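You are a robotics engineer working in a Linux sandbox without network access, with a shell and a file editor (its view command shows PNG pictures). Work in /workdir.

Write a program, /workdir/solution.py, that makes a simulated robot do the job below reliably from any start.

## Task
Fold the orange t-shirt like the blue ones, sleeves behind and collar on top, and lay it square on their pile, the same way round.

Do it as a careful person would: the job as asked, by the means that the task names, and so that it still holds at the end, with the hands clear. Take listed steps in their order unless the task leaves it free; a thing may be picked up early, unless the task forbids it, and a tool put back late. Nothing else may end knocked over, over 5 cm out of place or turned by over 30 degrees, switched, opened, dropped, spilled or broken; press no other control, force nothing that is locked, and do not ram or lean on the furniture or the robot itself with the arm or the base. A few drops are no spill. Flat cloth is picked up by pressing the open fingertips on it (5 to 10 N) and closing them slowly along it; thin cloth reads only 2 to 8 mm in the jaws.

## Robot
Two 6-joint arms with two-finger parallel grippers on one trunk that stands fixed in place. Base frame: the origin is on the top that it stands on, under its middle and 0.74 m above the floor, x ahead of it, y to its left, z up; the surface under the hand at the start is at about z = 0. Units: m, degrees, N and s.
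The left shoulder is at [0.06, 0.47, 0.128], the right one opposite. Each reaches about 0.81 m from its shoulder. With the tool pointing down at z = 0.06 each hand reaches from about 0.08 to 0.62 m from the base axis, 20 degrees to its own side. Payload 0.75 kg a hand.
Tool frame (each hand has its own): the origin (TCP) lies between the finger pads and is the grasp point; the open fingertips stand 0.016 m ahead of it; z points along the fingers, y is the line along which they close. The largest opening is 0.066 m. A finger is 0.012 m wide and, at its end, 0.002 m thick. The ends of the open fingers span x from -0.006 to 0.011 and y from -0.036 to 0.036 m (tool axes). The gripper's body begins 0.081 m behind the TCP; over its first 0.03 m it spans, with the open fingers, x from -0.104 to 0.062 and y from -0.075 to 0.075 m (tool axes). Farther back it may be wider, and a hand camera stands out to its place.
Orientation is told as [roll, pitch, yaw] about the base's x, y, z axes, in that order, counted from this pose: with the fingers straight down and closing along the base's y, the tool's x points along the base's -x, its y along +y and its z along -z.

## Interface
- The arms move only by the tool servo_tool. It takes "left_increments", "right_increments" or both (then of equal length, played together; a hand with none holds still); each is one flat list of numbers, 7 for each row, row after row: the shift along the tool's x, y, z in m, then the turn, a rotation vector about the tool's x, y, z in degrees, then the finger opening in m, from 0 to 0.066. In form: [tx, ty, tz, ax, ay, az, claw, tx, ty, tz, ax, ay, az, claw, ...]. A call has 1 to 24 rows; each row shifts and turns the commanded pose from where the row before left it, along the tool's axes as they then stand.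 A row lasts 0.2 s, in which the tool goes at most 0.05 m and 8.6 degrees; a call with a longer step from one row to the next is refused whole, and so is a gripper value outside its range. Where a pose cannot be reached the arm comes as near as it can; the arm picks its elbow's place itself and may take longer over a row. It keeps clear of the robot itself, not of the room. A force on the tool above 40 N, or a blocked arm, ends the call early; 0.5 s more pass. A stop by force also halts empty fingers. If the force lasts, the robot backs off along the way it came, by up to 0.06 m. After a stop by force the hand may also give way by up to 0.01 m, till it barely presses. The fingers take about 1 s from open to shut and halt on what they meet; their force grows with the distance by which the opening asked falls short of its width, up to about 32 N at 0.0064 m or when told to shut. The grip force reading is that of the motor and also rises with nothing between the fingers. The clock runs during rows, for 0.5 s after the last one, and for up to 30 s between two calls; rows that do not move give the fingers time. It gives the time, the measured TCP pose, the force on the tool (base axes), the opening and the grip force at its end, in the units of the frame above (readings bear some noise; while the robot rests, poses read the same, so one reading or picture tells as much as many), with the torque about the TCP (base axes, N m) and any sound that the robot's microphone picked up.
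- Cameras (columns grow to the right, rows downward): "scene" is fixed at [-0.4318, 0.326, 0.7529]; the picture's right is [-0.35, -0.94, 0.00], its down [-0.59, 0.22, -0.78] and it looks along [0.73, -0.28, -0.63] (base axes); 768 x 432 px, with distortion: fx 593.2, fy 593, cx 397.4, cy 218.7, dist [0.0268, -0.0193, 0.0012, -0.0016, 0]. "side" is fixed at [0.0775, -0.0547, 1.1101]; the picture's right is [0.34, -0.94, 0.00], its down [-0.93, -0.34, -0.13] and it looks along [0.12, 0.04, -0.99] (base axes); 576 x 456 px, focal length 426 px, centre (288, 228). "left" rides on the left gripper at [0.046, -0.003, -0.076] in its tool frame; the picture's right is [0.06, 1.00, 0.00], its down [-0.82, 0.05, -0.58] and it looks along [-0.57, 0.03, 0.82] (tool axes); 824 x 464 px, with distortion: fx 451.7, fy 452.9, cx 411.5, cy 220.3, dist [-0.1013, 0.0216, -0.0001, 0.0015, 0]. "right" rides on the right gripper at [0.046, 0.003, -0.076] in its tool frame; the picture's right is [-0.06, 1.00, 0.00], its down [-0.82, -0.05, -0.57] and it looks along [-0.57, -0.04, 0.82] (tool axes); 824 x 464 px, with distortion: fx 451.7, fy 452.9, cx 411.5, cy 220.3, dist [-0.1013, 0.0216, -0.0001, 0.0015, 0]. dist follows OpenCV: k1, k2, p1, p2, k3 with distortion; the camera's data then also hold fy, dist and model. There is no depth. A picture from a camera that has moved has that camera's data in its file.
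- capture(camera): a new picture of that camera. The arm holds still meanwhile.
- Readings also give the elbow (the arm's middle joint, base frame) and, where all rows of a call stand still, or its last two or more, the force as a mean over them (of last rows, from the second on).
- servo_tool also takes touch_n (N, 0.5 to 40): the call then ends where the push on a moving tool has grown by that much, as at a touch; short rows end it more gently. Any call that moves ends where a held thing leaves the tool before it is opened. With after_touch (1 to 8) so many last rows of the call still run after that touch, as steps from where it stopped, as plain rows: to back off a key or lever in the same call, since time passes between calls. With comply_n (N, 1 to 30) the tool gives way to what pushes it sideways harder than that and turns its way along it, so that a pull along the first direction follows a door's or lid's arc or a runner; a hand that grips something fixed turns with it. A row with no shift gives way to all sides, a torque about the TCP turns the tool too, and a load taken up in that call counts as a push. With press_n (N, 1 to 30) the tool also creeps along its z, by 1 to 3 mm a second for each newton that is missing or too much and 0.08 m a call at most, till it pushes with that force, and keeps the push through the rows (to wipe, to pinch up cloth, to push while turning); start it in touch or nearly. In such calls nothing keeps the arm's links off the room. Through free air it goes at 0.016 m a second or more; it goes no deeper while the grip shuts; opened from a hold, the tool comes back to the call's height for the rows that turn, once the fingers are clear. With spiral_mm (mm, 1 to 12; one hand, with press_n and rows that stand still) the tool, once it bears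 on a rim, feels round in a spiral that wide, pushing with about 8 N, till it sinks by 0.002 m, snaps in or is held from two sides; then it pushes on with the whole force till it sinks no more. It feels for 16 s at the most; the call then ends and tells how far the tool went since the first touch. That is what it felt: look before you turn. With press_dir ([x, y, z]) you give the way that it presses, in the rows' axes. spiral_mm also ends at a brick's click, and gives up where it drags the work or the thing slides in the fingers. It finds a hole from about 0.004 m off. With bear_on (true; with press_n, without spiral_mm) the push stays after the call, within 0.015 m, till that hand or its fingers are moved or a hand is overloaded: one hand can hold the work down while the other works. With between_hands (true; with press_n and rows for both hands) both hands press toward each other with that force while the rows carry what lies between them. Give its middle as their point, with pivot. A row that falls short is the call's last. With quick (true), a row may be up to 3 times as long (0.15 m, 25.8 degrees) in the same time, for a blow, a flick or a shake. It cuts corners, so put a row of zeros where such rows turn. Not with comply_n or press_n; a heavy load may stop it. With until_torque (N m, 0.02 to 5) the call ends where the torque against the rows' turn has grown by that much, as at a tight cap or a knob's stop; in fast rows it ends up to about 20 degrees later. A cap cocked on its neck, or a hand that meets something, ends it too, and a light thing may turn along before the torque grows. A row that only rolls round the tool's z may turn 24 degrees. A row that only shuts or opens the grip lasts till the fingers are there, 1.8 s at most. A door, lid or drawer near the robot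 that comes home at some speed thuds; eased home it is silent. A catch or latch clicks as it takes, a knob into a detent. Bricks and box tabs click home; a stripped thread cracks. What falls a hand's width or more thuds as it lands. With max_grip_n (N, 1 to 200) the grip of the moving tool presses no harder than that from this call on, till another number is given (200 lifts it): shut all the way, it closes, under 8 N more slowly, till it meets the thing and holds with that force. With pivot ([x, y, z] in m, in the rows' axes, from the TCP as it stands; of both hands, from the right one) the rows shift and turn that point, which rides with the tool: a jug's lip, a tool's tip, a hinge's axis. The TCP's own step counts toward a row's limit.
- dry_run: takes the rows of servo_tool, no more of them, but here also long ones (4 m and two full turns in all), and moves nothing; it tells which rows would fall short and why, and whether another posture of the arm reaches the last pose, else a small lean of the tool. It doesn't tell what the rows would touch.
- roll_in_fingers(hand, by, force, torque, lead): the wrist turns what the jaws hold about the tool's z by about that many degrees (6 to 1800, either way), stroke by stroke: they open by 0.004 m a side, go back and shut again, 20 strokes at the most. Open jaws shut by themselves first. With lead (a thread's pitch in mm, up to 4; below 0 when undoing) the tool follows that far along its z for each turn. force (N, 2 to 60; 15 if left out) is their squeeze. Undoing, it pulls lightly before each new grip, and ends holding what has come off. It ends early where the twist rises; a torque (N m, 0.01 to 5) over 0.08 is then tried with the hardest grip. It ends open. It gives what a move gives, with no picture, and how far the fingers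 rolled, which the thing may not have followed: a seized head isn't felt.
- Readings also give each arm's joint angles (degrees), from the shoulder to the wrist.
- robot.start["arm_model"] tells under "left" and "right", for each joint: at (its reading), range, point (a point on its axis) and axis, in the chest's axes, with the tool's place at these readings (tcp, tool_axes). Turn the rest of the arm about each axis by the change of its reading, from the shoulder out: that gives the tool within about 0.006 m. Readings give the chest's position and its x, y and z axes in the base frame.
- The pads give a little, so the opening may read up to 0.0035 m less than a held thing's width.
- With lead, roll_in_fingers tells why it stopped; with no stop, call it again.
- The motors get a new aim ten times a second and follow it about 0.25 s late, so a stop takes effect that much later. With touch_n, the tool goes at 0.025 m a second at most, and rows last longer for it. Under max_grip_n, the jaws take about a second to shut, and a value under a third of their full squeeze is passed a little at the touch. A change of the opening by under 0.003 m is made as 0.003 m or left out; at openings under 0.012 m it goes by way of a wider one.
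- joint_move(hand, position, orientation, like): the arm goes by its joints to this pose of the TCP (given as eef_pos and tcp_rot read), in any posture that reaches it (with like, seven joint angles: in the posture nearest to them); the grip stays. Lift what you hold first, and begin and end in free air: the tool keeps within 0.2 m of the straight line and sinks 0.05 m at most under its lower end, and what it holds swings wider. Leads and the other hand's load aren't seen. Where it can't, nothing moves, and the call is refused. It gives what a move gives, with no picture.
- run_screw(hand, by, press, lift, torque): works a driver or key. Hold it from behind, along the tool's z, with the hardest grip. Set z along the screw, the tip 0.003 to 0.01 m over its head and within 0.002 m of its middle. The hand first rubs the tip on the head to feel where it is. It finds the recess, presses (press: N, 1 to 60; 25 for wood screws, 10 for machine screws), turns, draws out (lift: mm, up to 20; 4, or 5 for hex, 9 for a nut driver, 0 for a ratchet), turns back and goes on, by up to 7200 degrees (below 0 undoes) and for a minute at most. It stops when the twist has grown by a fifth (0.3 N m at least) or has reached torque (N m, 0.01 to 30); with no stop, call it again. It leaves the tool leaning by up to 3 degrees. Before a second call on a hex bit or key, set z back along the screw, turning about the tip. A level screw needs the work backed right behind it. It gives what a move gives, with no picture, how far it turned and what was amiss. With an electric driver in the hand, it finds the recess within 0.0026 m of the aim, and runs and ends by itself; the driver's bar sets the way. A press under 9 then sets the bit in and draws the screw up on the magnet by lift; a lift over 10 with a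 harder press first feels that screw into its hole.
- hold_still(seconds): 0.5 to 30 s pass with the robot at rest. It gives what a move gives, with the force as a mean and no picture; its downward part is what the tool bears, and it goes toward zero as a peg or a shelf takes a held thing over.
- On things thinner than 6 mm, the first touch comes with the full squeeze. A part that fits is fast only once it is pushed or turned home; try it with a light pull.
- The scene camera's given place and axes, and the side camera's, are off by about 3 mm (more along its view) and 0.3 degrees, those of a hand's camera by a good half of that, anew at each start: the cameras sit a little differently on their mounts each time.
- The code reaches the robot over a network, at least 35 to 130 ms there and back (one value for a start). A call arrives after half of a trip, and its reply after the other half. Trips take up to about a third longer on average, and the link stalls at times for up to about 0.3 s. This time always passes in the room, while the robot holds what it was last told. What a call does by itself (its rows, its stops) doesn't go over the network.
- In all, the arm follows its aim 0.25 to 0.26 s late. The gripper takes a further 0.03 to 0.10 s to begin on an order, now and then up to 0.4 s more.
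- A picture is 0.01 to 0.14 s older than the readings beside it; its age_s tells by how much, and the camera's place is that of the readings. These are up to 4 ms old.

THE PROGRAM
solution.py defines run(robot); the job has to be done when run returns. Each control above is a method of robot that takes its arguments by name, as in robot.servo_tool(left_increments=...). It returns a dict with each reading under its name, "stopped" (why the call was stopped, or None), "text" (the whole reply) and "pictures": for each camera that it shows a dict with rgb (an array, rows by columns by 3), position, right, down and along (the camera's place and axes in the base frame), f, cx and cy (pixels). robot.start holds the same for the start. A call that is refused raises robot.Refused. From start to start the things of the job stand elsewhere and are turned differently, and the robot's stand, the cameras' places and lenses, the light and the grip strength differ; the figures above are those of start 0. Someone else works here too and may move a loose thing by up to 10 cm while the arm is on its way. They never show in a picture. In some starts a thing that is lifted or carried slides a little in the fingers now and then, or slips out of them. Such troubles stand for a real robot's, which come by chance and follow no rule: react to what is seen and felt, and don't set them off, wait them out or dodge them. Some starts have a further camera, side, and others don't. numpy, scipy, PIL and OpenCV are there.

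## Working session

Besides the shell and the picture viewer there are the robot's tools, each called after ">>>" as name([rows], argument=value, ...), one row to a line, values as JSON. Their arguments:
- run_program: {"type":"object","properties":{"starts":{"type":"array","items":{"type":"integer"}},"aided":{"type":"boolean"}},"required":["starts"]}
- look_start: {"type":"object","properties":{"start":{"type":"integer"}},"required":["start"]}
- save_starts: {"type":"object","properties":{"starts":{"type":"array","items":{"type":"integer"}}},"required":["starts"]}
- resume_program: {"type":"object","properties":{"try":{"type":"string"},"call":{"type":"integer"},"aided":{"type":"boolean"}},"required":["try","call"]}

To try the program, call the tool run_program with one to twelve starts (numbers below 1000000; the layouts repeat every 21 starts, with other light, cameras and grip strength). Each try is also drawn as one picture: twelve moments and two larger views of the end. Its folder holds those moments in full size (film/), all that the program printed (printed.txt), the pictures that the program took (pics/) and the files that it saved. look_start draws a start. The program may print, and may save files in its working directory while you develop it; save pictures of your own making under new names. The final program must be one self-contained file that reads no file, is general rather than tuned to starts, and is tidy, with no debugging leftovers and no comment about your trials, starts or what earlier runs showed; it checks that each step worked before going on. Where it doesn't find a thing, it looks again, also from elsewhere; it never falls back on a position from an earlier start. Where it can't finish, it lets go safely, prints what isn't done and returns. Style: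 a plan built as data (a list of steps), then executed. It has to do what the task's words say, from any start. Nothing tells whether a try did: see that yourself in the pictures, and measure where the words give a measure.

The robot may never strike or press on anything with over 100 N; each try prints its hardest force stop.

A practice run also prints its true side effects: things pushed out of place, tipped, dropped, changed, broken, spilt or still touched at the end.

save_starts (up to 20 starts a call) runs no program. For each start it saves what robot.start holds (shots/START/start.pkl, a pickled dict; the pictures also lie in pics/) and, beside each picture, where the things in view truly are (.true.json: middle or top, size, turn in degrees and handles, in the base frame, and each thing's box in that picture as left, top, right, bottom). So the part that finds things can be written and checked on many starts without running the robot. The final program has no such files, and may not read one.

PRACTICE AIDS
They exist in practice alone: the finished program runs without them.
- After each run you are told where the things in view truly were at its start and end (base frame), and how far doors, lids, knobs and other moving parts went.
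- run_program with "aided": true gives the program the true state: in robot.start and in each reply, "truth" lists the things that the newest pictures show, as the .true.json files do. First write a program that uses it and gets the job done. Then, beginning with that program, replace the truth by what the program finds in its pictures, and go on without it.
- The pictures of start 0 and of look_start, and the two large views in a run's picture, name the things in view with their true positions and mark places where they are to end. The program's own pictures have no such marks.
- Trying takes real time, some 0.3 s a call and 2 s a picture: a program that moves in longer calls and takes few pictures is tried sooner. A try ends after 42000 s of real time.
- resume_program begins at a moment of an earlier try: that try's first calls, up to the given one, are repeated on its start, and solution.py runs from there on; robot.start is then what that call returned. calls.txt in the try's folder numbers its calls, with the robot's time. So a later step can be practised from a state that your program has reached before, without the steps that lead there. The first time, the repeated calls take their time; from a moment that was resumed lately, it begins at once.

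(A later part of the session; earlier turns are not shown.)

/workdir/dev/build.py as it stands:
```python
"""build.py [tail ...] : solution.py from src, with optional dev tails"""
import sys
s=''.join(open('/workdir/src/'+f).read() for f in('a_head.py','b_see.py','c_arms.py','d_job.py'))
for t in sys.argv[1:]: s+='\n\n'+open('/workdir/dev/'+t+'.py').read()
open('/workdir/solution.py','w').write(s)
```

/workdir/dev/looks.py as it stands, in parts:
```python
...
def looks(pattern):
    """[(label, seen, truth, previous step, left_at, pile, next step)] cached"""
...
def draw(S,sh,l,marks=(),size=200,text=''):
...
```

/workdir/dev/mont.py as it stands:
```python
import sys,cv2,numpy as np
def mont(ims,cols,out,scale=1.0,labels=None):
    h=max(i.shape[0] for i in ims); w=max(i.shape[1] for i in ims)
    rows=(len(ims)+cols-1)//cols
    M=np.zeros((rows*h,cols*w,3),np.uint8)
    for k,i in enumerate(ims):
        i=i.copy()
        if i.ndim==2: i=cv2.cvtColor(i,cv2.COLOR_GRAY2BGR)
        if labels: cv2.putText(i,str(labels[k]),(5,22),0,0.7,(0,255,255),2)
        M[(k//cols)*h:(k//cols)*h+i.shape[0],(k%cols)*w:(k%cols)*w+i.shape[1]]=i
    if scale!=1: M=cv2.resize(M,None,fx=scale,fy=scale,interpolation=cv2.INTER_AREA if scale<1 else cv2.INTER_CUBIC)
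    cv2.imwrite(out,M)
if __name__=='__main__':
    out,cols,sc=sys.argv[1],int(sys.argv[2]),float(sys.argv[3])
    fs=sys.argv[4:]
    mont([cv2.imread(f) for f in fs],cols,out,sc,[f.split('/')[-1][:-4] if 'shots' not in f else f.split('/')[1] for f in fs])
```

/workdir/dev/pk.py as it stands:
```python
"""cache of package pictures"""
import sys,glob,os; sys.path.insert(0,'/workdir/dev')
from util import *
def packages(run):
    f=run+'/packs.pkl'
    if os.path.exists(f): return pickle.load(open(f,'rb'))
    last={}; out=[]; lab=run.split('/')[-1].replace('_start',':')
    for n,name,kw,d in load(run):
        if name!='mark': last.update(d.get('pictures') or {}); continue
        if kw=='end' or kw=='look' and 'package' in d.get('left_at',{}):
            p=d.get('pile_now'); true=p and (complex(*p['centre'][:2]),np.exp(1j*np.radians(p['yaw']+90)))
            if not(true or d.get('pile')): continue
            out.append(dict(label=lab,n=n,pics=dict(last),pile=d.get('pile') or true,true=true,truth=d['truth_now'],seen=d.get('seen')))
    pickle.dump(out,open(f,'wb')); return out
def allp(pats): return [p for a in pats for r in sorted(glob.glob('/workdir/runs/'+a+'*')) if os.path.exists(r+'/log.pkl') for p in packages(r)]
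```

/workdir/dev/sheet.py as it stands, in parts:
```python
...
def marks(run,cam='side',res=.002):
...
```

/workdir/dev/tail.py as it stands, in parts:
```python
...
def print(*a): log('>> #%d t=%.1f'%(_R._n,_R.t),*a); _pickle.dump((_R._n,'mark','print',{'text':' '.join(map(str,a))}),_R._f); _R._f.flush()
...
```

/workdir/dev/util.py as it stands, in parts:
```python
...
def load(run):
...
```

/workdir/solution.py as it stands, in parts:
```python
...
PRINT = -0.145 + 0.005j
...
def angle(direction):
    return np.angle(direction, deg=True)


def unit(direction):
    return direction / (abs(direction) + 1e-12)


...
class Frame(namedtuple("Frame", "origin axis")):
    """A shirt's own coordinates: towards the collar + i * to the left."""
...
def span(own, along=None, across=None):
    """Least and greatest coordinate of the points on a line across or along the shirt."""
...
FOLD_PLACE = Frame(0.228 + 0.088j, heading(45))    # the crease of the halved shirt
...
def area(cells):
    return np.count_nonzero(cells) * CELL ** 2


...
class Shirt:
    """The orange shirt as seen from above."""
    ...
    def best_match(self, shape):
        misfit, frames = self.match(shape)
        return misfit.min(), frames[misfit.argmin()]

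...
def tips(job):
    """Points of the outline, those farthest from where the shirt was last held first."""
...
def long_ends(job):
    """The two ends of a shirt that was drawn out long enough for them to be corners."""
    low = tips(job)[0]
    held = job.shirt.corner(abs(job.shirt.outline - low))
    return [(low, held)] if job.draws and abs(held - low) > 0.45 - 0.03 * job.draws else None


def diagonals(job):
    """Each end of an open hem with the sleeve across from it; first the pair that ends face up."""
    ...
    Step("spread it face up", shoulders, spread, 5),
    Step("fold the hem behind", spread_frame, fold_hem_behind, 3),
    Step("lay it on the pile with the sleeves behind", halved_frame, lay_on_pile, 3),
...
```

```bash
cd /workdir; python3 dev/build.py; cd dev; cat t22.py; cat t37.py; python3 t22.py 072; python3 t37.py 072
```

```text
from pk import *
sys.path.insert(0,'/workdir'); import solution as S
from pack import top
ims=[];labs=[]
for p in allp(sys.argv[1:]):
    pile=S.Frame(*p['pile']); pic=S.Picture(p['pics']['side']); sh=S.Shirt(p['seen']/100 if p['seen'] is not None and p['seen'].shape==S.CELLS else pic.read(pic.orange,S.GRID,.054))
    own=pile.own(sh.places); A=np.array([S.span(own,across=b) for b in(-.06,-.045,.045,.06)]); B=np.array([S.span(own,along=a) for a in(-.08,-.04,0,.04)])
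    (cx,cy),(w,h),an=cv2.minAreaRect(np.c_[own.real,own.imag].astype(np.float32)); area=len(own)*4e-6
    if 45<an%180<135: w,h=h,w
    t=p['truth'] or {}
    pr=pile.own(sh.white.mean())-complex(cx,cy) if len(sh.white) else 0
    print('%-8s top %.3f open %.2f | size %3.0f %3.0f mid %3.0f %3.0f turn %3.0f fill %.3f area %.4f print %.4f at %3.0f %3.0f | a'%(p['label'],t.get('top_z') or 0,t.get('lies_open',0),w*1e3,h*1e3,cx*1e3,cy*1e3,(an+45)%90-45,area/(w+.002)/(h+.002),area,len(sh.white)*4e-6,pr.real*1e3,pr.imag*1e3),np.round(np.median(A,0)*1e3),'b',np.round(np.median(B,0)*1e3),'box',np.round(1e3*np.array([own.real.min(),own.real.max(),own.imag.min(),own.imag.max()])))
    im,m,k,px,u,v=top(p['pics']['side'],(pile.origin.real,pile.origin.imag),S.angle(pile.axis),.055,.15); cv2.rectangle(im,(px(.0945),px(.1145)),(px(-.0945),px(-.1145)),(0,255,255),1); ims.append(im); labs.append(p['label'])
mont(ims,7,'/workdir/view/b.png',.85,labs)
from pk import *
import re
sys.path.insert(0,'/workdir'); import solution as S
rows=[]
for r in sum([sorted(glob.glob('/workdir/runs/'+a+'*')) for a in sys.argv[1:]],[]):
    if not os.path.exists(r+'/log.pkl'): continue
    txt=open(r+'/log.txt').read(); P=packages(r)
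    for m in re.finditer(r'>> #(\d+) t=\S+ lay it on the pile',txt):
        n0=int(m[1]); part=txt[m.end():]; part=part[:part.find(' look ')]
        p=[q for q in P if q['n']>n0][:1]
        if not p or p[0]['n']-n0>45: continue
        p=p[0]; pile=S.Frame(*p['pile']); pic=S.Picture(p['pics']['side'])
        if not pic.covers(pile(1.15*S.PILE_OUTLINE),.05): continue
        sh=[complex(x)/1000 for x in re.findall(r'shift (\S+)',part)]
        pk=S.Package(pic,pile)
        if pk.offset is None or len(sh)<2: continue
        own=pk.places; A=np.median([S.span(own,across=b) for b in(-.06,-.045,.045,.06)],0); B=np.median([S.span(own,along=a) for a in(-.08,-.04,0,.04)],0)
        ac=np.arange(-.2,.1,.002); far=ac[np.argmax(abs(pile(-.027+.0765+1j*ac)-S.SHOULDER['left'])<.8)]; share=np.interp(far,[-.1,-.03],[1,0])
        T=p['true'] and S.Frame(*p['true']); e=T.own(pile.origin) if T else 0
        hold=re.findall(r'hold #\d+ t=\S+ (\w+) \[(.*?)\] \[(.*?)\] err \[(.*?)\]',part)[-2:]
        H=[pile.own(S.below(np.array(h[1].split(),float))) for h in hold]
        rows.append((p['label'],share,sh[-2]/pile.axis,sh[-1]/pile.axis,e,A,B,H))
        f=lambda z:'(%3.0f %3.0f)'%(z.real*1e3,z.imag*1e3)
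        print('%-11s share %.2f shiftL %s R %s pileerr %s | a %4.0f %4.0f mid %3.0f len %3.0f | b %4.0f %4.0f w %3.0f | hands %s %s'%(p['label'],share,f(rows[-1][2]),f(rows[-1][3]),f(e),*(A*1e3),A.mean()*1e3,np.ptp(A)*1e3,*(B*1e3),np.ptp(B)*1e3,*map(f,H)))
pickle.dump(rows,open('/tmp/z.pkl','wb'))
072:2100 top 0.078 open 0.34 | size 240 224 mid  11   2 turn   6 fill 0.893 area 0.0489 print 0.0039 at -41  11 | a [-106.  125.] b [-112.  109.] box [-116.  135. -117.  115.]
072:2101 top 0.080 open 0.32 | size 245 218 mid  -2   6 turn   2 fill 0.867 area 0.0472 print 0.0038 at -42   7 | a [-123.  106.] b [-95. 112.] box [-126.  121. -106.  114.]
072:2101 top 0.080 open 0.32 | size 247 219 mid  -0   6 turn   2 fill 0.861 area 0.0474 print 0.0040 at -36   3 | a [-122.  117.] b [-97. 114.] box [-127.  126. -103.  115.]
072:2101 top 0.082 open 0.32 | size 248 219 mid   3  -8 turn   7 fill 0.862 area 0.0477 print 0.0038 at -39   4 | a [-120.  117.] b [-117.   96.] box [-128.  131. -125.  101.]
072:2102 top 0.092 open 0.32 | size 242 212 mid   2   2 turn  -4 fill 0.887 area 0.0464 print 0.0037 at -35   5 | a [-116.  113.] b [-101.  108.] box [-120.  125. -106.  111.]
072:2104 top 0.087 open 0.32 | size 235 211 mid   7   0 turn   1 fill 0.900 area 0.0454 print 0.0041 at -36   9 | a [-107.  115.] b [-102.  103.] box [-110.  125. -105.  106.]
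072:2105 top 0.097 open 0.26 | size 219 203 mid  -1  -1 turn   4 fill 0.863 area 0.0390 print 0.0034 at -42   3 | a [-105.  101.] b [-97.  97.] box [-108.  106. -107.  106.]
072:2105 top 0.093 open 0.27 | size 229 197 mid  14  -2 turn   7 fill 0.842 area 0.0388 print 0.0039 at -31 -14 | a [-101.  117.] b [-94.  91.] box [-107.  137.  -98.  100.]
072:2108 top 0.072 open 0.32 | size 247 208 mid -27   3 turn  -2 fill 0.887 area 0.0464 print 0.0040 at -37   4 | a [-148.   92.] b [-96. 104.] box [-152.   96. -104.  109.]
072:2108 top 0.072 open 0.32 | size 245 213 mid -23   3 turn  -1 fill 0.870 area 0.0461 print 0.0040 at -32  -0 | a [-144.   90.] b [-97. 107.] box [-145.   99. -104.  110.]
072:2108 top 0.071 open 0.32 | size 246 211 mid -25   2 turn  -1 fill 0.868 area 0.0459 print 0.0040 at -30  -2 | a [-143.   90.] b [-99. 105.] box [-146.   98. -105.  109.]
072:2111 top 0.087 open 0.30 | size 243 206 mid   9  -8 turn  -0 fill 0.815 area 0.0415 print 0.0035 at -34  -6 | a [-104.  112.] b [-102.   93.] box [-112.  131. -111.   95.]
072:2112 top 0.078 open 0.34 | size 230 227 mid  14  -0 turn   5 fill 0.894 area 0.0475 print 0.0041 at -36  10 | a [-100.  120.] b [-111.  107.] box [-108.  131. -119.  116.]
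072:2112 top 0.083 open 0.34 | size 268 222 mid -11  -8 turn   4 fill 0.827 area 0.0501 print 0.0036 at -25  11 | a [-135.  113.] b [-117.  102.] box [-143.  126. -122.  106.]
072:2112 top 0.087 open 0.32 | size 243 213 mid  14 -13 turn   5 fill 0.866 area 0.0457 print 0.0040 at -33  -4 | a [-103.  124.] b [-115.   90.] box [-105.  138. -124.  100.]
072:2118 top 0.087 open 0.28 | size 238 196 mid   3   0 turn   4 fill 0.855 area 0.0407 print 0.0039 at -35  -1 | a [-107.  113.] b [-93.  95.] box [-114.  127.  -98.  102.]
072:2119 top 0.092 open 0.27 | size 227 197 mid  -1  -3 turn   4 fill 0.886 area 0.0403 print 0.0046 at -31 -13 | a [-113.  109.] b [-95.  93.] box [-117.  115. -101.   98.]
072:2120 top 0.088 open 0.29 | size 229 215 mid   6  -4 turn   5 fill 0.861 area 0.0432 print 0.0041 at -32  -6 | a [-104.  116.] b [-109.   95.] box [-108.  126. -116.  100.]
072:2100    share 0.51 shiftL ( -1  -4) R (  0   0) pileerr ( -0  -1) | a -106  125 mid  10 len 231 | b -112  109 w 221 | hands ( 44  76) (-93  72)
072:2101    share 1.00 shiftL ( -1  -4) R (  4 -17) pileerr ( -1  -3) | a -122  106 mid  -8 len 228 | b  -93  112 w 205 | hands ( 34  83) (-93  77)
072:2101    share 1.00 shiftL ( -2  -1) R (  5 -12) pileerr ( -1  -3) | a -121  116 mid  -2 len 237 | b  -96  113 w 209 | hands ( 35  83) (-87  78)
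072:2101    share 1.00 shiftL (  1  -4) R (  4 -16) pileerr ( -1  -3) | a -120  117 mid  -1 len 237 | b -109   95 w 204 | hands ( 31  71) (-93  64)
072:2102    share 1.00 shiftL ( -1 -10) R (  5 -11) pileerr (  0  -1) | a -116  113 mid  -1 len 229 | b -101  108 w 209 | hands ( 42  70) (-96  71)
072:2104    share 0.97 shiftL (  3  -1) R ( -2  -1) pileerr ( -2  -5) | a -107  114 mid   4 len 221 | b -101  104 w 205 | hands ( 53  75) (-92  76)
072:2105    share 0.00 shiftL (  0   2) R ( -6   0) pileerr ( -2  -4) | a -105  103 mid  -1 len 208 | b  -96   97 w 193 | hands ( 52  80) (-96  73)
072:2105    share 0.00 shiftL (  0   4) R ( -8   0) pileerr ( -2  -4) | a -101  117 mid   8 len 218 | b  -92   90 w 182 | hands ( 54  78) (-104  70)
072:2108    share 1.00 shiftL (  5   2) R (  3 -20) pileerr ( -5  -4) | a -148   92 mid -28 len 240 | b  -97  105 w 202 | hands ( 38  82) (-106  74)
072:2111    share 0.31 shiftL ( -7   1) R ( -5  -4) pileerr ( -3 -10) | a -103  111 mid   4 len 214 | b -101   92 w 193 | hands ( 56  74) (-96  74)
072:2112    share 0.89 shiftL ( -3   1) R ( -2  -1) pileerr ( -2  -1) | a  -98  119 mid  11 len 217 | b -110  106 w 216 | hands ( 54  76) (-89  75)
072:2112    share 0.89 shiftL ( -2  -1) R ( -3   1) pileerr ( -4  -1) | a -135  114 mid -10 len 249 | b -118  101 w 219 | hands ( 38  66) (-101  72)
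072:2112    share 0.89 shiftL ( -4   0) R ( -4   0) pileerr ( -4  -1) | a -103  123 mid  10 len 226 | b -118   89 w 207 | hands ( 50  63) (-91  64)
072:2118    share 0.06 shiftL ( -1   2) R (  1  -2) pileerr ( -2  -5) | a -107  115 mid   4 len 222 | b  -94   95 w 189 | hands ( 54  76) (-95  73)
072:2119    share 0.00 shiftL ( -5   5) R (-11   5) pileerr ( -6   2) | a -112  109 mid  -1 len 221 | b  -95   93 w 188 | hands ( 39  77) (-101  73)
```

View /workdir/view/b.png

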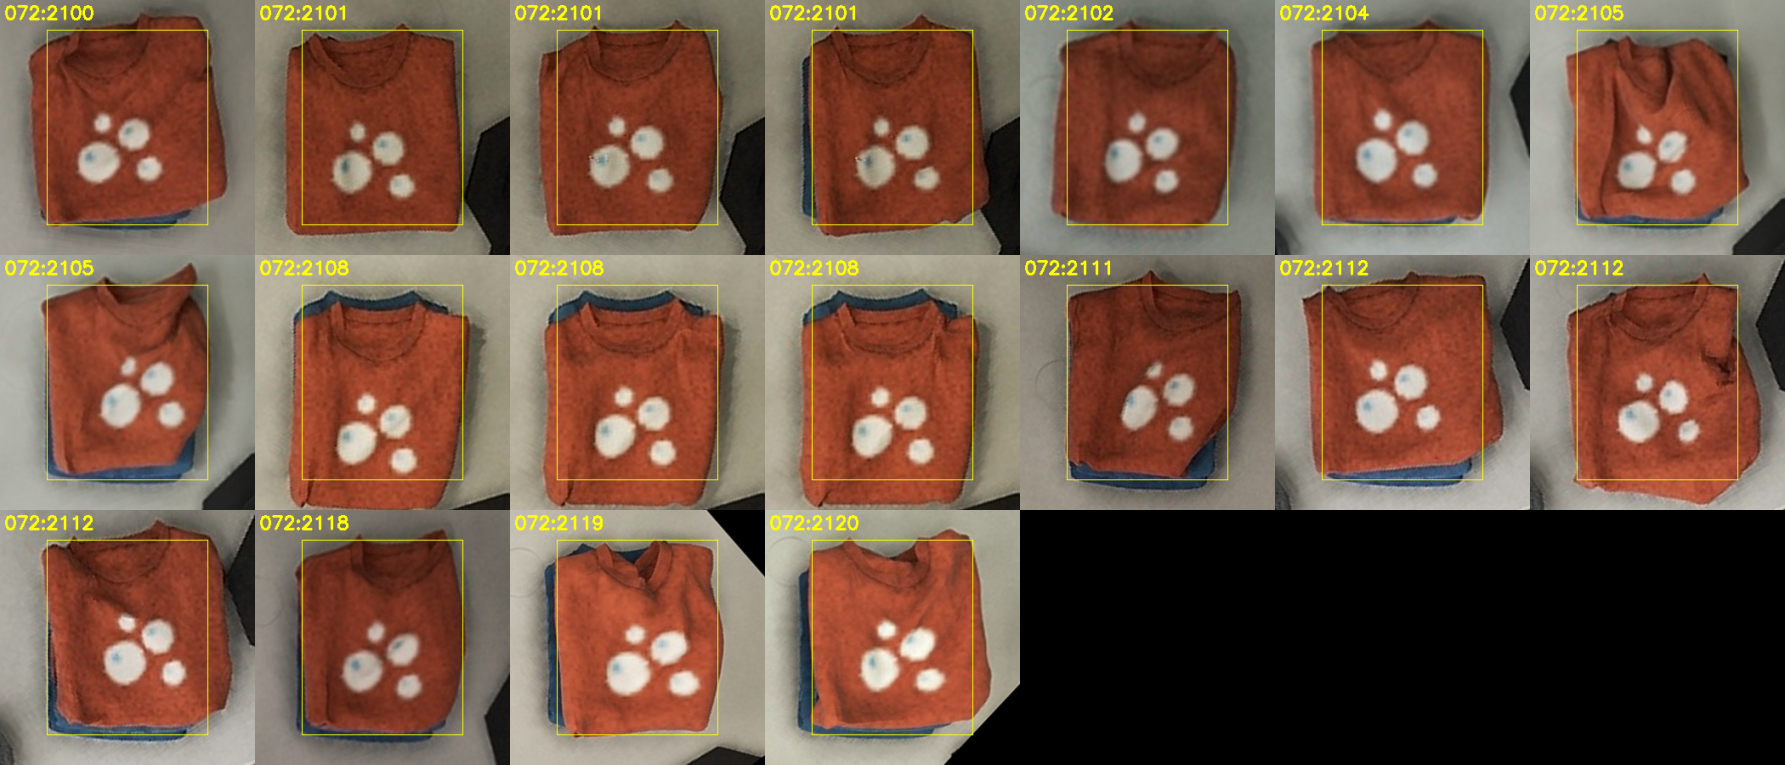

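```bash
cd /workdir/dev; cat util.py | head -40; cat t36.py; cat t16.py; grep -h "joint 2" ../runs/07[02]*/log.txt | cut -c1-200 | head -20
```

```text
import pickle,cv2,numpy as np,json,sys
sys.path.insert(0,'/workdir/dev')
from mont import mont
np.set_printoptions(precision=3,suppress=True,linewidth=200)
def load(run):
    out=[]
    with open(run+'/log.pkl','rb') as f:
        while True:
            try: n,name,kw,d=pickle.load(f)
            except EOFError: break
            if isinstance(d,dict):
                for c,p in (d.get('pictures') or {}).items():
                    p['rgb']=cv2.imdecode(p['rgb'],1)
            out.append((n,name,kw,d))
    return out
def project(pic,P):
    d=np.asarray(P,float)-pic['position']
    z=d@pic['along']; z=np.where(z>1e-3,z,np.nan); x=d@pic['right']/z; y=d@pic['down']/z
    if 'dist' in pic:
        k1,k2,p1,p2,k3=pic['dist']; r=x*x+y*y; g=1+k1*r+k2*r*r+k3*r**3
        g=np.where(r<2,g,np.nan)
        x,y=x*g+2*p1*x*y+p2*(r+2*x*x),y*g+p1*(r+2*y*y)+2*p2*x*y
    return np.stack([x*pic['f']+pic['cx'],y*pic.get('fy',pic['f'])+pic['cy']],-1)
def ortho(pic,z=0,res=.002,x=(-.2,.7),y=(-.65,.85)):
    X,Y=np.meshgrid(np.arange(x[1],x[0],-res),np.arange(y[1],y[0],-res),indexing='ij')
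    uv=np.nan_to_num(project(pic,np.stack([X,Y,X*0+z],-1)),nan=-9).astype(np.float32)
    im=cv2.remap(pic['rgb'],uv[...,0],uv[...,1],cv2.INTER_LINEAR)[...,::-1].copy()
    return im
def grid(im,res=.002,x=(-.2,.7),y=(-.65,.85)):
    for a in np.arange(-.2,.9,.1):
        for b in np.arange(-.7,.9,.1):
            cv2.drawMarker(im,(int(round((y[1]-b)/res)),int(round((x[1]-a)/res))),(0,255,255) if abs(a)>1e-6 or abs(b)>1e-6 else (0,0,255),0,5,1)
    return im
"""every pinch: posture, press, result"""
from util import *
import glob
sys.path.insert(0,'/workdir'); import solution as S
import re
rows=[]
for r in sum([sorted(glob.glob('/workdir/runs/'+a+'*')) for a in sys.argv[1:]],[]):
    L=load(r); step=''; txt=open(r+'/log.txt').read()
    for i,(n,name,kw,d) in enumerate(L):
        if name=='mark' and kw=='print' and not d['text'].startswith(' '): step=d['text']; att=0
        if name=='mark' and kw=='grips':
            att+=1
            nxt=[x for x in L[i+1:i+8] if x[1]=='servo_tool']
            k=2 if att>1 else 1
            if len(nxt)<=k: continue
            for h,g in d['grips'].items():
                m=re.search(r'press #%d t=\S+ %s \[(.*?)\] \[(.*?)\] err \[(.*?)\] F \[(.*?)\]'%(n,h),txt)
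                p=np.array(m[1].split(),float); a=np.array(m[2].split(),float); e=np.array(m[3].split(),float); F=np.array(m[4].split(','),float)
                rows.append(dict(run=r.split('start')[1],n=n,step=step,att=att,h=h,p=p,a=a,e=e,F=F,op=nxt[k][3][h+'_opening'],op0=nxt[k-1][3][h+'_opening'],reach=abs(S.below(p)-S.SHOULDER[h]),g=g))
pickle.dump(rows,open('/tmp/pinches.pkl','wb'))
print(len(rows))
R=[x for x in rows if x['att']==1 and x['g'][6]==0]
for lo,hi in((0,.3),(.3,.4),(.4,.5),(.5,.6),(.6,.65),(.65,.9)):
    for ok in(1,0):
        X=[x for x in R if lo<x['reach']<=hi and (x['op']>.0009)==ok]
        if X: print(lo,hi,'ok' if ok else 'MISS',len(X),'err',np.percentile([x['e'][2] for x in X],[10,50,90]),'F',np.percentile([x['F'][2] for x in X],[10,50,90]),'z',np.percentile([x['p'][2]*1e3 for x in X],[10,50,90]))
for x in rows:
    if x['op']<=.0009 or x['att']>1: print(x['run'],x['n'],x['step'][:14],x['att'],x['h'][0],x['p'],x['a'],x['e'],x['F'],x['op0'],x['op'])
from looks import *
import solution as S, types
for l in sum([looks(a) for a in sys.argv[1:]],[]):
    if not l['prev'].startswith(('open','lay it ac','spread','!','turn')): continue
    t=l['truth']; sh=S.Shirt(l['seen']/100.); C=np.array([c[0]+1j*c[1] for c in t['own_corners']])
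    job=types.SimpleNamespace(shirt=sh,left_at=l.get('left_at',{}),draws=0,missed=[])
    s='%-7s %-6s'%(l['label'],l['prev'][:6]); nm=lambda r:','.join('%s%d'%('hhss'[abs(C-p).argmin()],1000*abs(C-p).min()) for p in r)
    for k,f in (('C',S.diagonals),('S',S.open_sides),('F',S.side_to_turn)):
        r=f(job)
        if r: s+=' %s(%s)'%(k,nm(r[0]))
    if S.shoulders(job): s+=' P'
    if S.spread_frame(job): s+=' H'
    print(s,end=' | ')
  !! #215 servo_tool: right hand out of reach, approached as far as the arm can: row 1 (row 1: joint 2 at its end (1 is at the shoulder); short by 0.008 m and 0.0 degrees)
  !! #216 servo_tool: right hand out of reach, approached as far as the arm can: row 1 (row 1: joint 2 at its end (1 is at the shoulder); short by 0.007 m and 0.0 degrees)
  !! #217 servo_tool: right hand out of reach, approached as far as the arm can: row 1 (row 1: joint 2 at its end (1 is at the shoulder); short by 0.007 m and 0.0 degrees)
  !! #206 servo_tool: right hand out of reach, approached as far as the arm can: row 1 (row 1: joint 2 at its end (1 is at the shoulder); short by 0.006 m and 0.0 degrees)
  !! #235 servo_tool: right hand out of reach, approached as far as the arm can: row 1 (row 1: joint 2 at its end (1 is at the shoulder); short by 0.003 m and 0.0 degrees)
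```

```bash
cd /workdir/dev; cat > t38.py <<'E'
"""halved / spread states: which checks fail"""
from looks import *
import solution as S
from types import SimpleNamespace as NS
for l in looks('072*')+looks('070*'):
    if not (l['prev'].startswith('fold the hem')): continue
    sh=S.Shirt(l['seen']/100.)
    if sh.print is None: print(l['label'],'no print',l['next']); continue
    frame, stations = S.Frame(sh.print, S.FOLD_PLACE.axis), np.arange(-0.09, 0.091, 0.01)
    for _ in range(3):
        own = frame.own(sh.places)
        slope, offset = np.polyfit(stations, [S.span(own, across=a)[0] for a in stations], 1)
        frame = S.Frame(frame(offset), frame.axis * S.unit(1 - 1j * slope))
    own = frame.own(sh.places)
    sides = np.median([S.span(own, along=a) for a in (0.02, 0.025, 0.03)], 0)
    middle = (sides.mean() - S.PRINT.imag) / 2
    L=[S.span(own, across=middle + a)[1] for a in (-0.1,-0.055, 0.055,.1)]
    print('%-10s ang %3.0f sides %s print %3.0f L %s'%(l['label'],S.angle(frame.axis/S.FOLD_PLACE.axis),np.round((sides-middle)*1e3),frame.own(sh.print).real*1e3,np.round(np.array(L)*1e3)),l['next'][:12])
E
python3 t38.py
```

```text
2100#568   ang  -6 sides [-169.  157.] print  73 L [216. 229. 233. 211.] lay it on th
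2101#141   ang  -2 sides [-164.  161.] print  76 L [210. 230. 235. 218.] lay it on th
2101#435   ang  -4 sides [-160.  154.] print  81 L [218. 233. 226. 206.] lay it on th
2101#526   ang  -3 sides [-158.  161.] print  80 L [215. 237. 242. 223.] lay it on th
2102#190   ang  -3 sides [-161.  160.] print  79 L [216. 231. 227. 211.] lay it on th
2104#151   ang  -5 sides [-161.  161.] print  70 L [202. 219. 221. 207.] lay it on th
2105#124   ang  -2 sides [-167.  155.] print  71 L [207. 221. 217. 194.] lay it on th
2105#207   ang   1 sides [-156.  165.] print  70 L [189. 210. 197. 193.] spread it fa
2105#335   ang   4 sides [-161.  158.] print  78 L [208. 210. 216. 204.] spread it fa
2105#477   ang   2 sides [-167.  164.] print  71 L [213. 223. 225. 210.] lay it on th
2108#151   ang   1 sides [-167.  160.] print  82 L [217. 235. 241. 219.] lay it on th
2111#342   ang   1 sides [-171.  160.] print  77 L [215. 223. 224. 205.] lay it on th
2112#237   ang  -4 sides [-166.  159.] print  73 L [208. 220. 215. 206.] lay it on th
2112#489   ang   0 sides [-166.  143.] print  74 L [211. 239. 229. 207.] lay it on th
2112#577   ang  -3 sides [-151.  165.] print  77 L [208. 226. 211. 202.] lay it on th
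2118#216   ang  -1 sides [-168.  156.] print  70 L [208. 218. 218. 203.] lay it on th
2119#150   ang   1 sides [-166.  160.] print  74 L [211. 236. 233. 214.] lay it on th
2120#218   ang  -3 sides [-155.  161.] print  74 L [199. 220. 232. 211.] lay it on th
0#149      ang  -4 sides [-155.  152.] print  66 L [200. 218. 209. 197.] spread it fa
10#151     ang  -4 sides [-175.  171.] print  64 L [211. 223. 215. 209.] lay it on th
123456#146 ang  -1 sides [-167.  157.] print  85 L [216. 216. 224. 208.] lay it on th
3#235      ang  -1 sides [-164.  164.] print  70 L [207. 225. 225. 212.] lay it on th
9#147      ang  -2 sides [-167.  156.] print  74 L [210. 226. 221. 204.] lay it on th
900001#144 ang  -3 sides [-156.  157.] print  73 L [209. 223. 224. 208.] lay it on th
```

```bash
cd /workdir; grep -n "0.055j\|0\.055" dev/e*.py | cut -c1-220; for d in src_051 src_059 src_061 src_069 src_070; do echo $d; grep -n -A9 "^def diagonals" $d/d_job.py | cut -c1-170; done
```

```text
dev/e34.py:7:    left, right = (shirt.nearest(shirt.extreme(frame, 135 * side) - 0.055j * side * frame.axis) for side in (1, -1))
src_051
src_059
99:def diagonals(job):
100-    """Each corner of an open hem with the sleeve across from it; first the pair that ends face up."""
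101-    shirt = job.shirt
102-    misfit, frame = shirt.best_match(HEM)
103-    found = [(shirt.extreme(frame, left), shirt.extreme(frame, right)) for left, right in ((50, -135), (135, -50))]
104-    found = [ends for ends in found if abs(ends[0] - ends[1]) > 0.36 and uncrossed(*ends)]
105-    if len(shirt.white) * CELL ** 2 > 0.0006:
106-        found.reverse()
107-    return found if found and misfit < 0.012 and not job.draws else None
108-
src_061
113:def diagonals(job):
114-    """Each corner of an open hem with the sleeve across from it; first the pair that ends face up."""
115-    shirt = job.shirt
116-    misfit, frame = shirt.best_match(HEM)
117-    found = [(shirt.extreme(frame, left), shirt.extreme(frame, right)) for left, right in ((50, -135), (135, -50))]
118-    found = [ends for ends in found if abs(ends[0] - ends[1]) > 0.36 and uncrossed(*ends)]
119-    if area(shirt.white) > PRINT_AREA / 7:
120-        found.reverse()
121-    return found if found and misfit < 0.012 and not job.draws else None
122-
src_069
113:def diagonals(job):
114-    """Each corner of an open hem with the sleeve across from it; first the pair that ends face up."""
115-    shirt = job.shirt
116-    misfit, frame = shirt.best_match(HEM)
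117-    found = [(shirt.extreme(frame, left), shirt.extreme(frame, right)) for left, right in ((50, -135), (135, -50))]
118-    found = [ends for ends in found if abs(ends[0] - ends[1]) > 0.36 and uncrossed(*ends)]
119-    if area(shirt.white) > PRINT_AREA / 7:
120-        found.reverse()
121-    return found if found and misfit < 0.012 and not job.draws else None
122-
src_070
113:def diagonals(job):
114-    """Each corner of an open hem with the sleeve across from it; first the pair that ends face up."""
115-    shirt = job.shirt
116-    misfit, frame = shirt.best_match(HEM)
117-    found = [(shirt.extreme(frame, left), shirt.extreme(frame, right)) for left, right in ((50, -135), (135, -50))]
118-    found = [ends for ends in found if abs(ends[0] - ends[1]) > 0.36 and uncrossed(*ends)]
119-    if area(shirt.white) > PRINT_AREA / 7:
120-        found.reverse()
121-    return found if found and misfit < 0.012 and not job.draws else None
122-
```

```bash
cd /workdir/dev; cat > t39.py <<'E'
"""states before and after C"""
from looks import *
import solution as S, types
ims=[]
for pat in sys.argv[2:]:
  L=looks(pat)
  for a,b in zip(L,L[1:]):
    if b['prev'].startswith('open it by hem') and a['label'].split('#')[0]==b['label'].split('#')[0]:
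        for l in (a,b):
            sh=S.Shirt(l['seen']/100.); job=types.SimpleNamespace(shirt=sh,left_at=l['left_at'],draws=0,missed=[]); marks=[]
            if l is a:
                f=S.diagonals(job)
                if f: marks=[(p,(0,0,0)) for p in f[0]]
                txt=l['prev'][:10]
            else:
                ms=[]
                for mirror,order in((np.asarray,1),(np.conj,-1)):
                    m,fr=sh.best_match(mirror(S.SLEEVE)[::order]); ms.append(m); marks.append((fr(mirror(S.SLEEVE)),(0,255,255)))
                txt='%s %.1f %.1f'%(l['next'][:10],ms[0]*1e3,ms[1]*1e3)
            ims.append(draw(S,sh,l,marks,190,txt))
mont(ims,10,sys.argv[1])
print(len(ims))
E
python3 t39.py ../view/a.png '072*'; python3 t39.py ../view/b.png '070*' '069*'
```

```text
42
22
```

View /workdir/view/a.png

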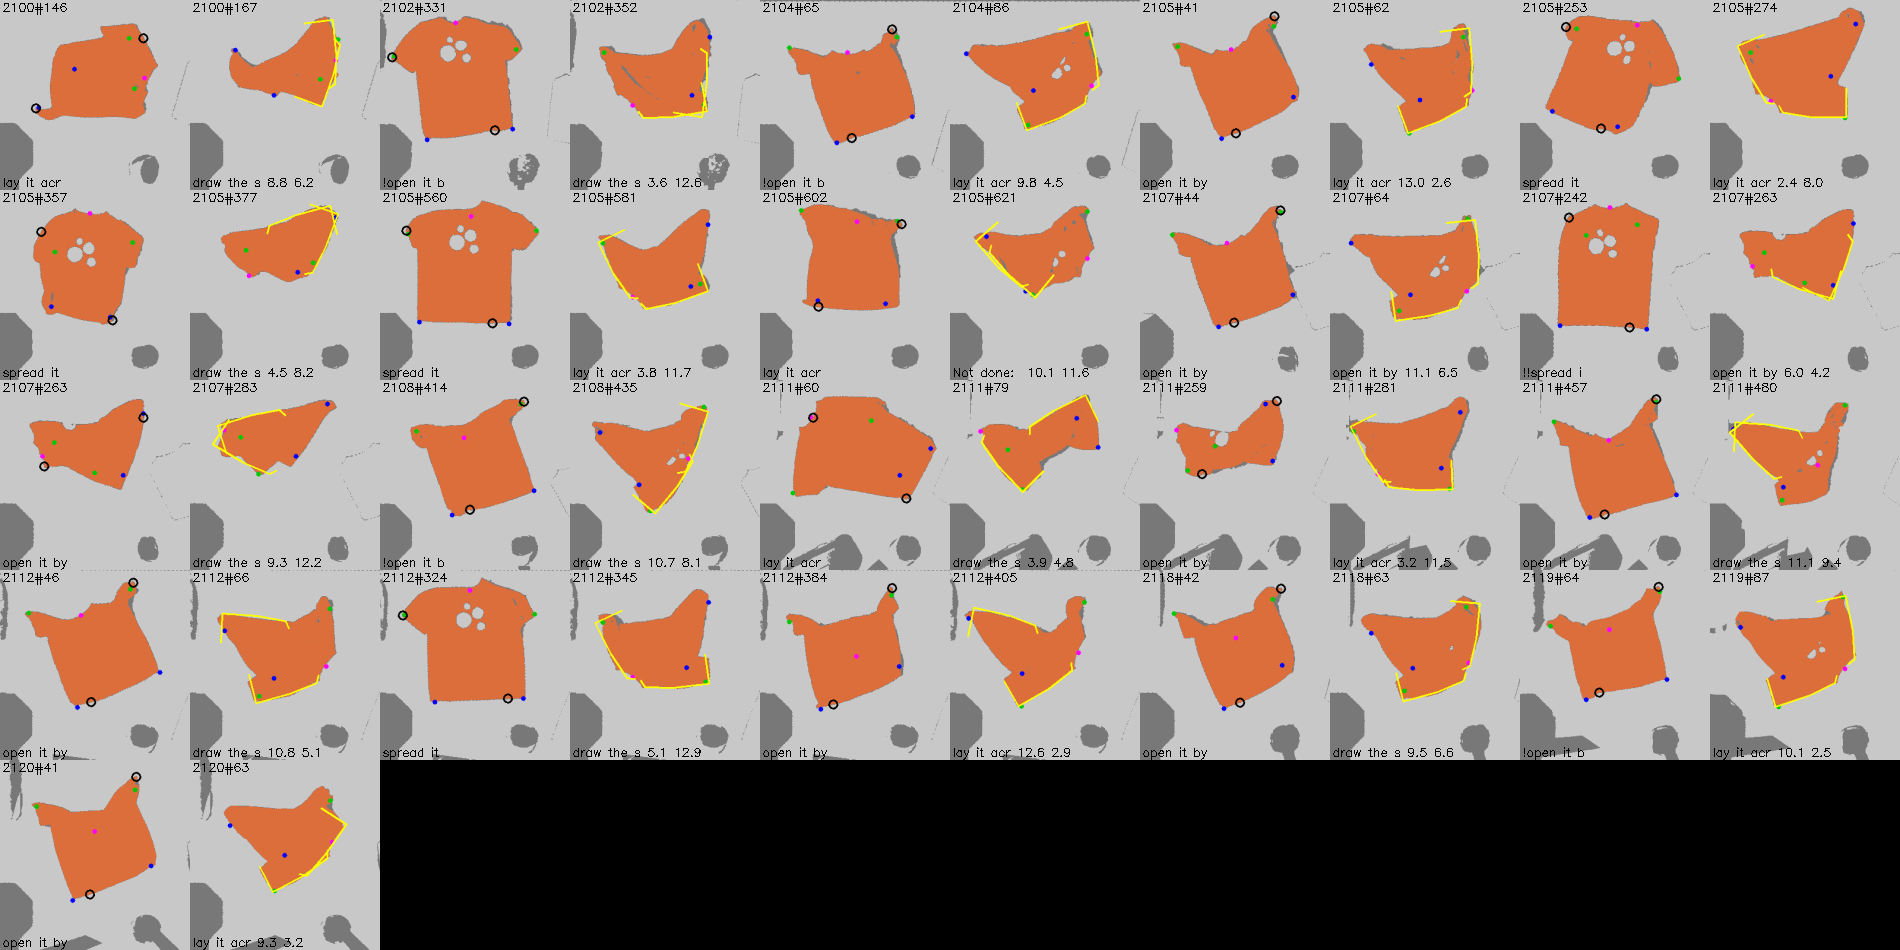

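View /workdir/view/b.png

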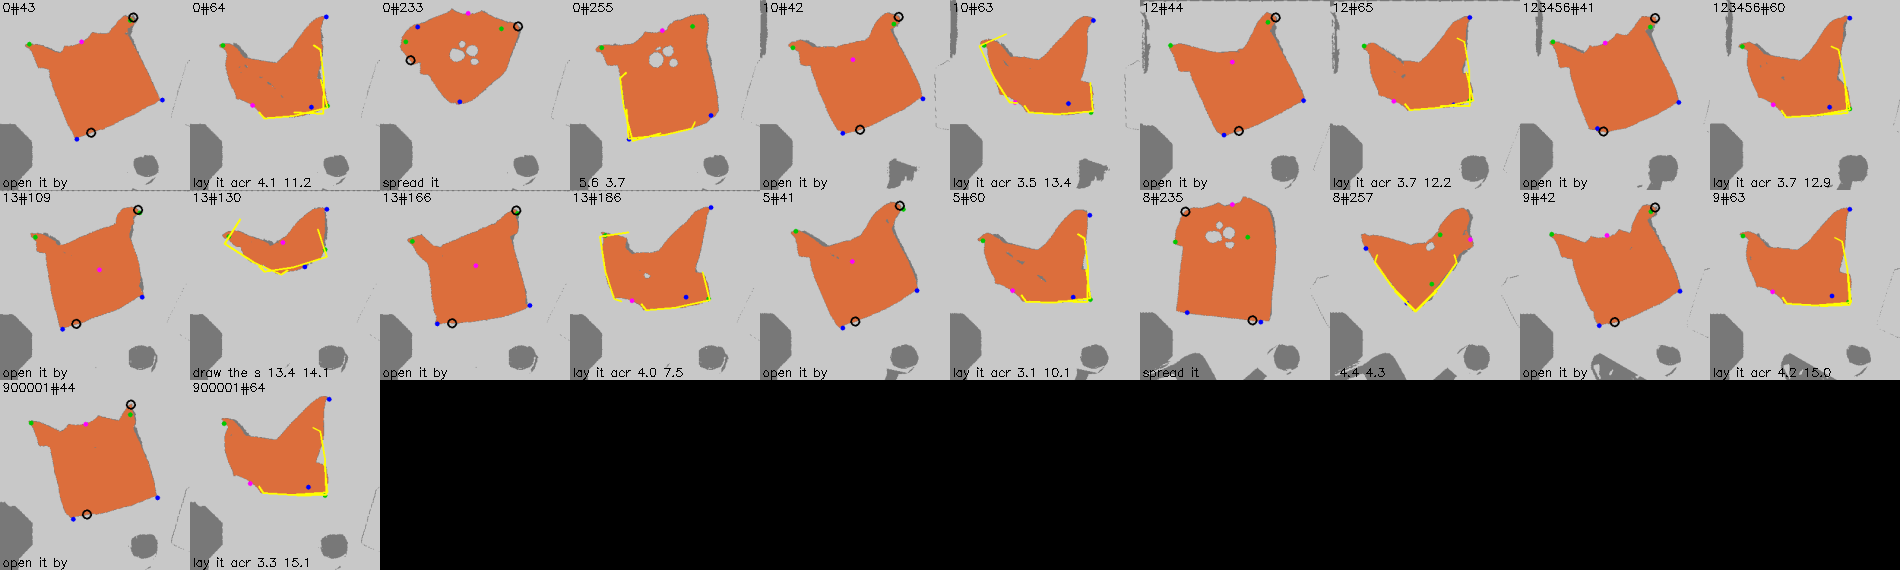

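```bash
cd /workdir/dev; grep -n -B8 -A3 "58 N" ../runs/072_start2102/log.txt | cut -c1-220 | head -30; cat > /tmp/b.py <<'E'
import sys,glob,json; sys.path.insert(0,'/workdir/dev')
from util import *
import solution as S
for s in range(21):
    f=glob.glob('/workdir/shots/%d/pics/*scene.true.json'%s)
    if not f: continue
    T=json.load(open(f[0])); T=T if isinstance(T,list) else T.get('things',T)
    print(s,[(o['name'],o.get('centre'),o.get('size'),o.get('yaw')) for o in T if 'basket' in o['name']])
L=load('/workdir/runs/072_start2102')
for n,name,kw,d in L:
    if name in('servo_tool',) and 318<=n<=326: print(n,d['left_eef_pos'],d['left_tcp_rot'],d['left_wrist_force'],d['left_opening'],d['left_joint angles'])
E
cd /workdir; PYTHONPATH=/workdir python3 /tmp/b.py
```

```text
187->> #306 t=423.7 open it by hem and sleeve
188-    shift (6-4j) agree 0.76
189-    shift -4j agree 0.98
190-#317 t=433.5 real=6690 grips top 0.035 open 0.85
191-    press #317 t=433.5 left [0.402 0.431 0.001] [   0.   -0. -103.] err [0. 0. 9.] F [-0.7, -0.2, 13.2] op 0.0369 0.1
192-    press #317 t=433.5 right [0.161 0.097 0.007] [ -0.  -0. -24.] err [-1. -1. 16.] F [0.1, 0.5, 11.7] op 0.0344 0.1
193-#324 t=439.9 real=6771 grips top 0.035 open 0.84
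194-    press #324 t=439.9 left [ 0.401  0.431 -0.   ] [  -0.   -0. -103.] err [-0. -0.  9.] F [-1.5, -0.9, 13.3] op 0.0 25.6
195:  !! #325 servo_tool: stopped in row 1 (left hand): the force on the tool passed its limit at 58 N (the readings are from after the stop); the commanded pose is now the measured one
196:>> #325 t=441.1   stopped in row 1 (left hand): the force on the tool passed its limit at 58 N (the readings are from after the stop); the commanded pose is now the measured one
197-#331 t=447.7 real=6809 look top 0.035 open 0.85
198-    pile (0.207-0.189j) -5.5 True err (-1-1j) 0.5
199->> #331 t=447.7 open it by hem and sleeveTraceback (most recent call last):
  File "/tmp/b.py", line 2, in <module>
    from util import *
  File "/workdir/dev/util.py", line 1, in <module>
    import pickle,cv2,numpy as np,json,sys
ModuleNotFoundError: No module named 'cv2'
```

```bash
cd /workdir/dev; cat > t40.py <<'E'
"""states before and after E"""
from looks import *
import solution as S, types
ims=[]
for pat in sys.argv[2:]:
  L=looks(pat)
  for a,b in zip(L,L[1:]):
    if b['prev'].startswith('open it by its') and a['label'].split('#')[0]==b['label'].split('#')[0] and b['next'].startswith('draw'):
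        for l in (a,b):
            sh=S.Shirt(l['seen']/100.); job=types.SimpleNamespace(shirt=sh,left_at=l['left_at'],draws=3,missed=[]); marks=[]
            if l is a:
                f=S.long_ends(job)
                if f: marks=[(p,(0,0,0)) for p in f[0]]
                txt='%.2f'%abs(f[0][0]-f[0][1]) if f else ''
            else:
                ms=[]
                for mirror,order in((np.asarray,1),(np.conj,-1)):
                    m,fr=sh.best_match(mirror(S.SLEEVE)[::order]); ms.append(m)
                m,fr=sh.best_match(S.HEM); marks.append((S.tips(job)[0],(0,0,0)))
                txt='%.1f %.1f hem %.1f a %.3f'%(ms[0]*1e3,ms[1]*1e3,m*1e3,S.area(sh.mask))
            ims.append(draw(S,sh,l,marks,190,txt))
mont(ims,10,sys.argv[1])
print(len(ims))
E
python3 t40.py ../view/a.png '072*' '070*'; cat > /tmp/b.py <<'E'
import sys,glob,json; sys.path.insert(0,'/workdir/dev')
for s in range(21):
    f=glob.glob('/workdir/shots/%d/pics/*.true.json'%s)
    for g in f:
        T=json.load(open(g)); T=T if isinstance(T,list) else list(T.values())[0]
        b=[(o.get('centre'),o.get('size'),o.get('yaw')) for o in T if 'basket' in o['name']]
        if b: print(s,b); break
E
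python3 /tmp/b.py
```

```text
56Traceback (most recent call last):
  File "/tmp/b.py", line 6, in <module>
    b=[(o.get('centre'),o.get('size'),o.get('yaw')) for o in T if 'basket' in o['name']]
                                                             ^
TypeError: 'float' object is not iterable
```

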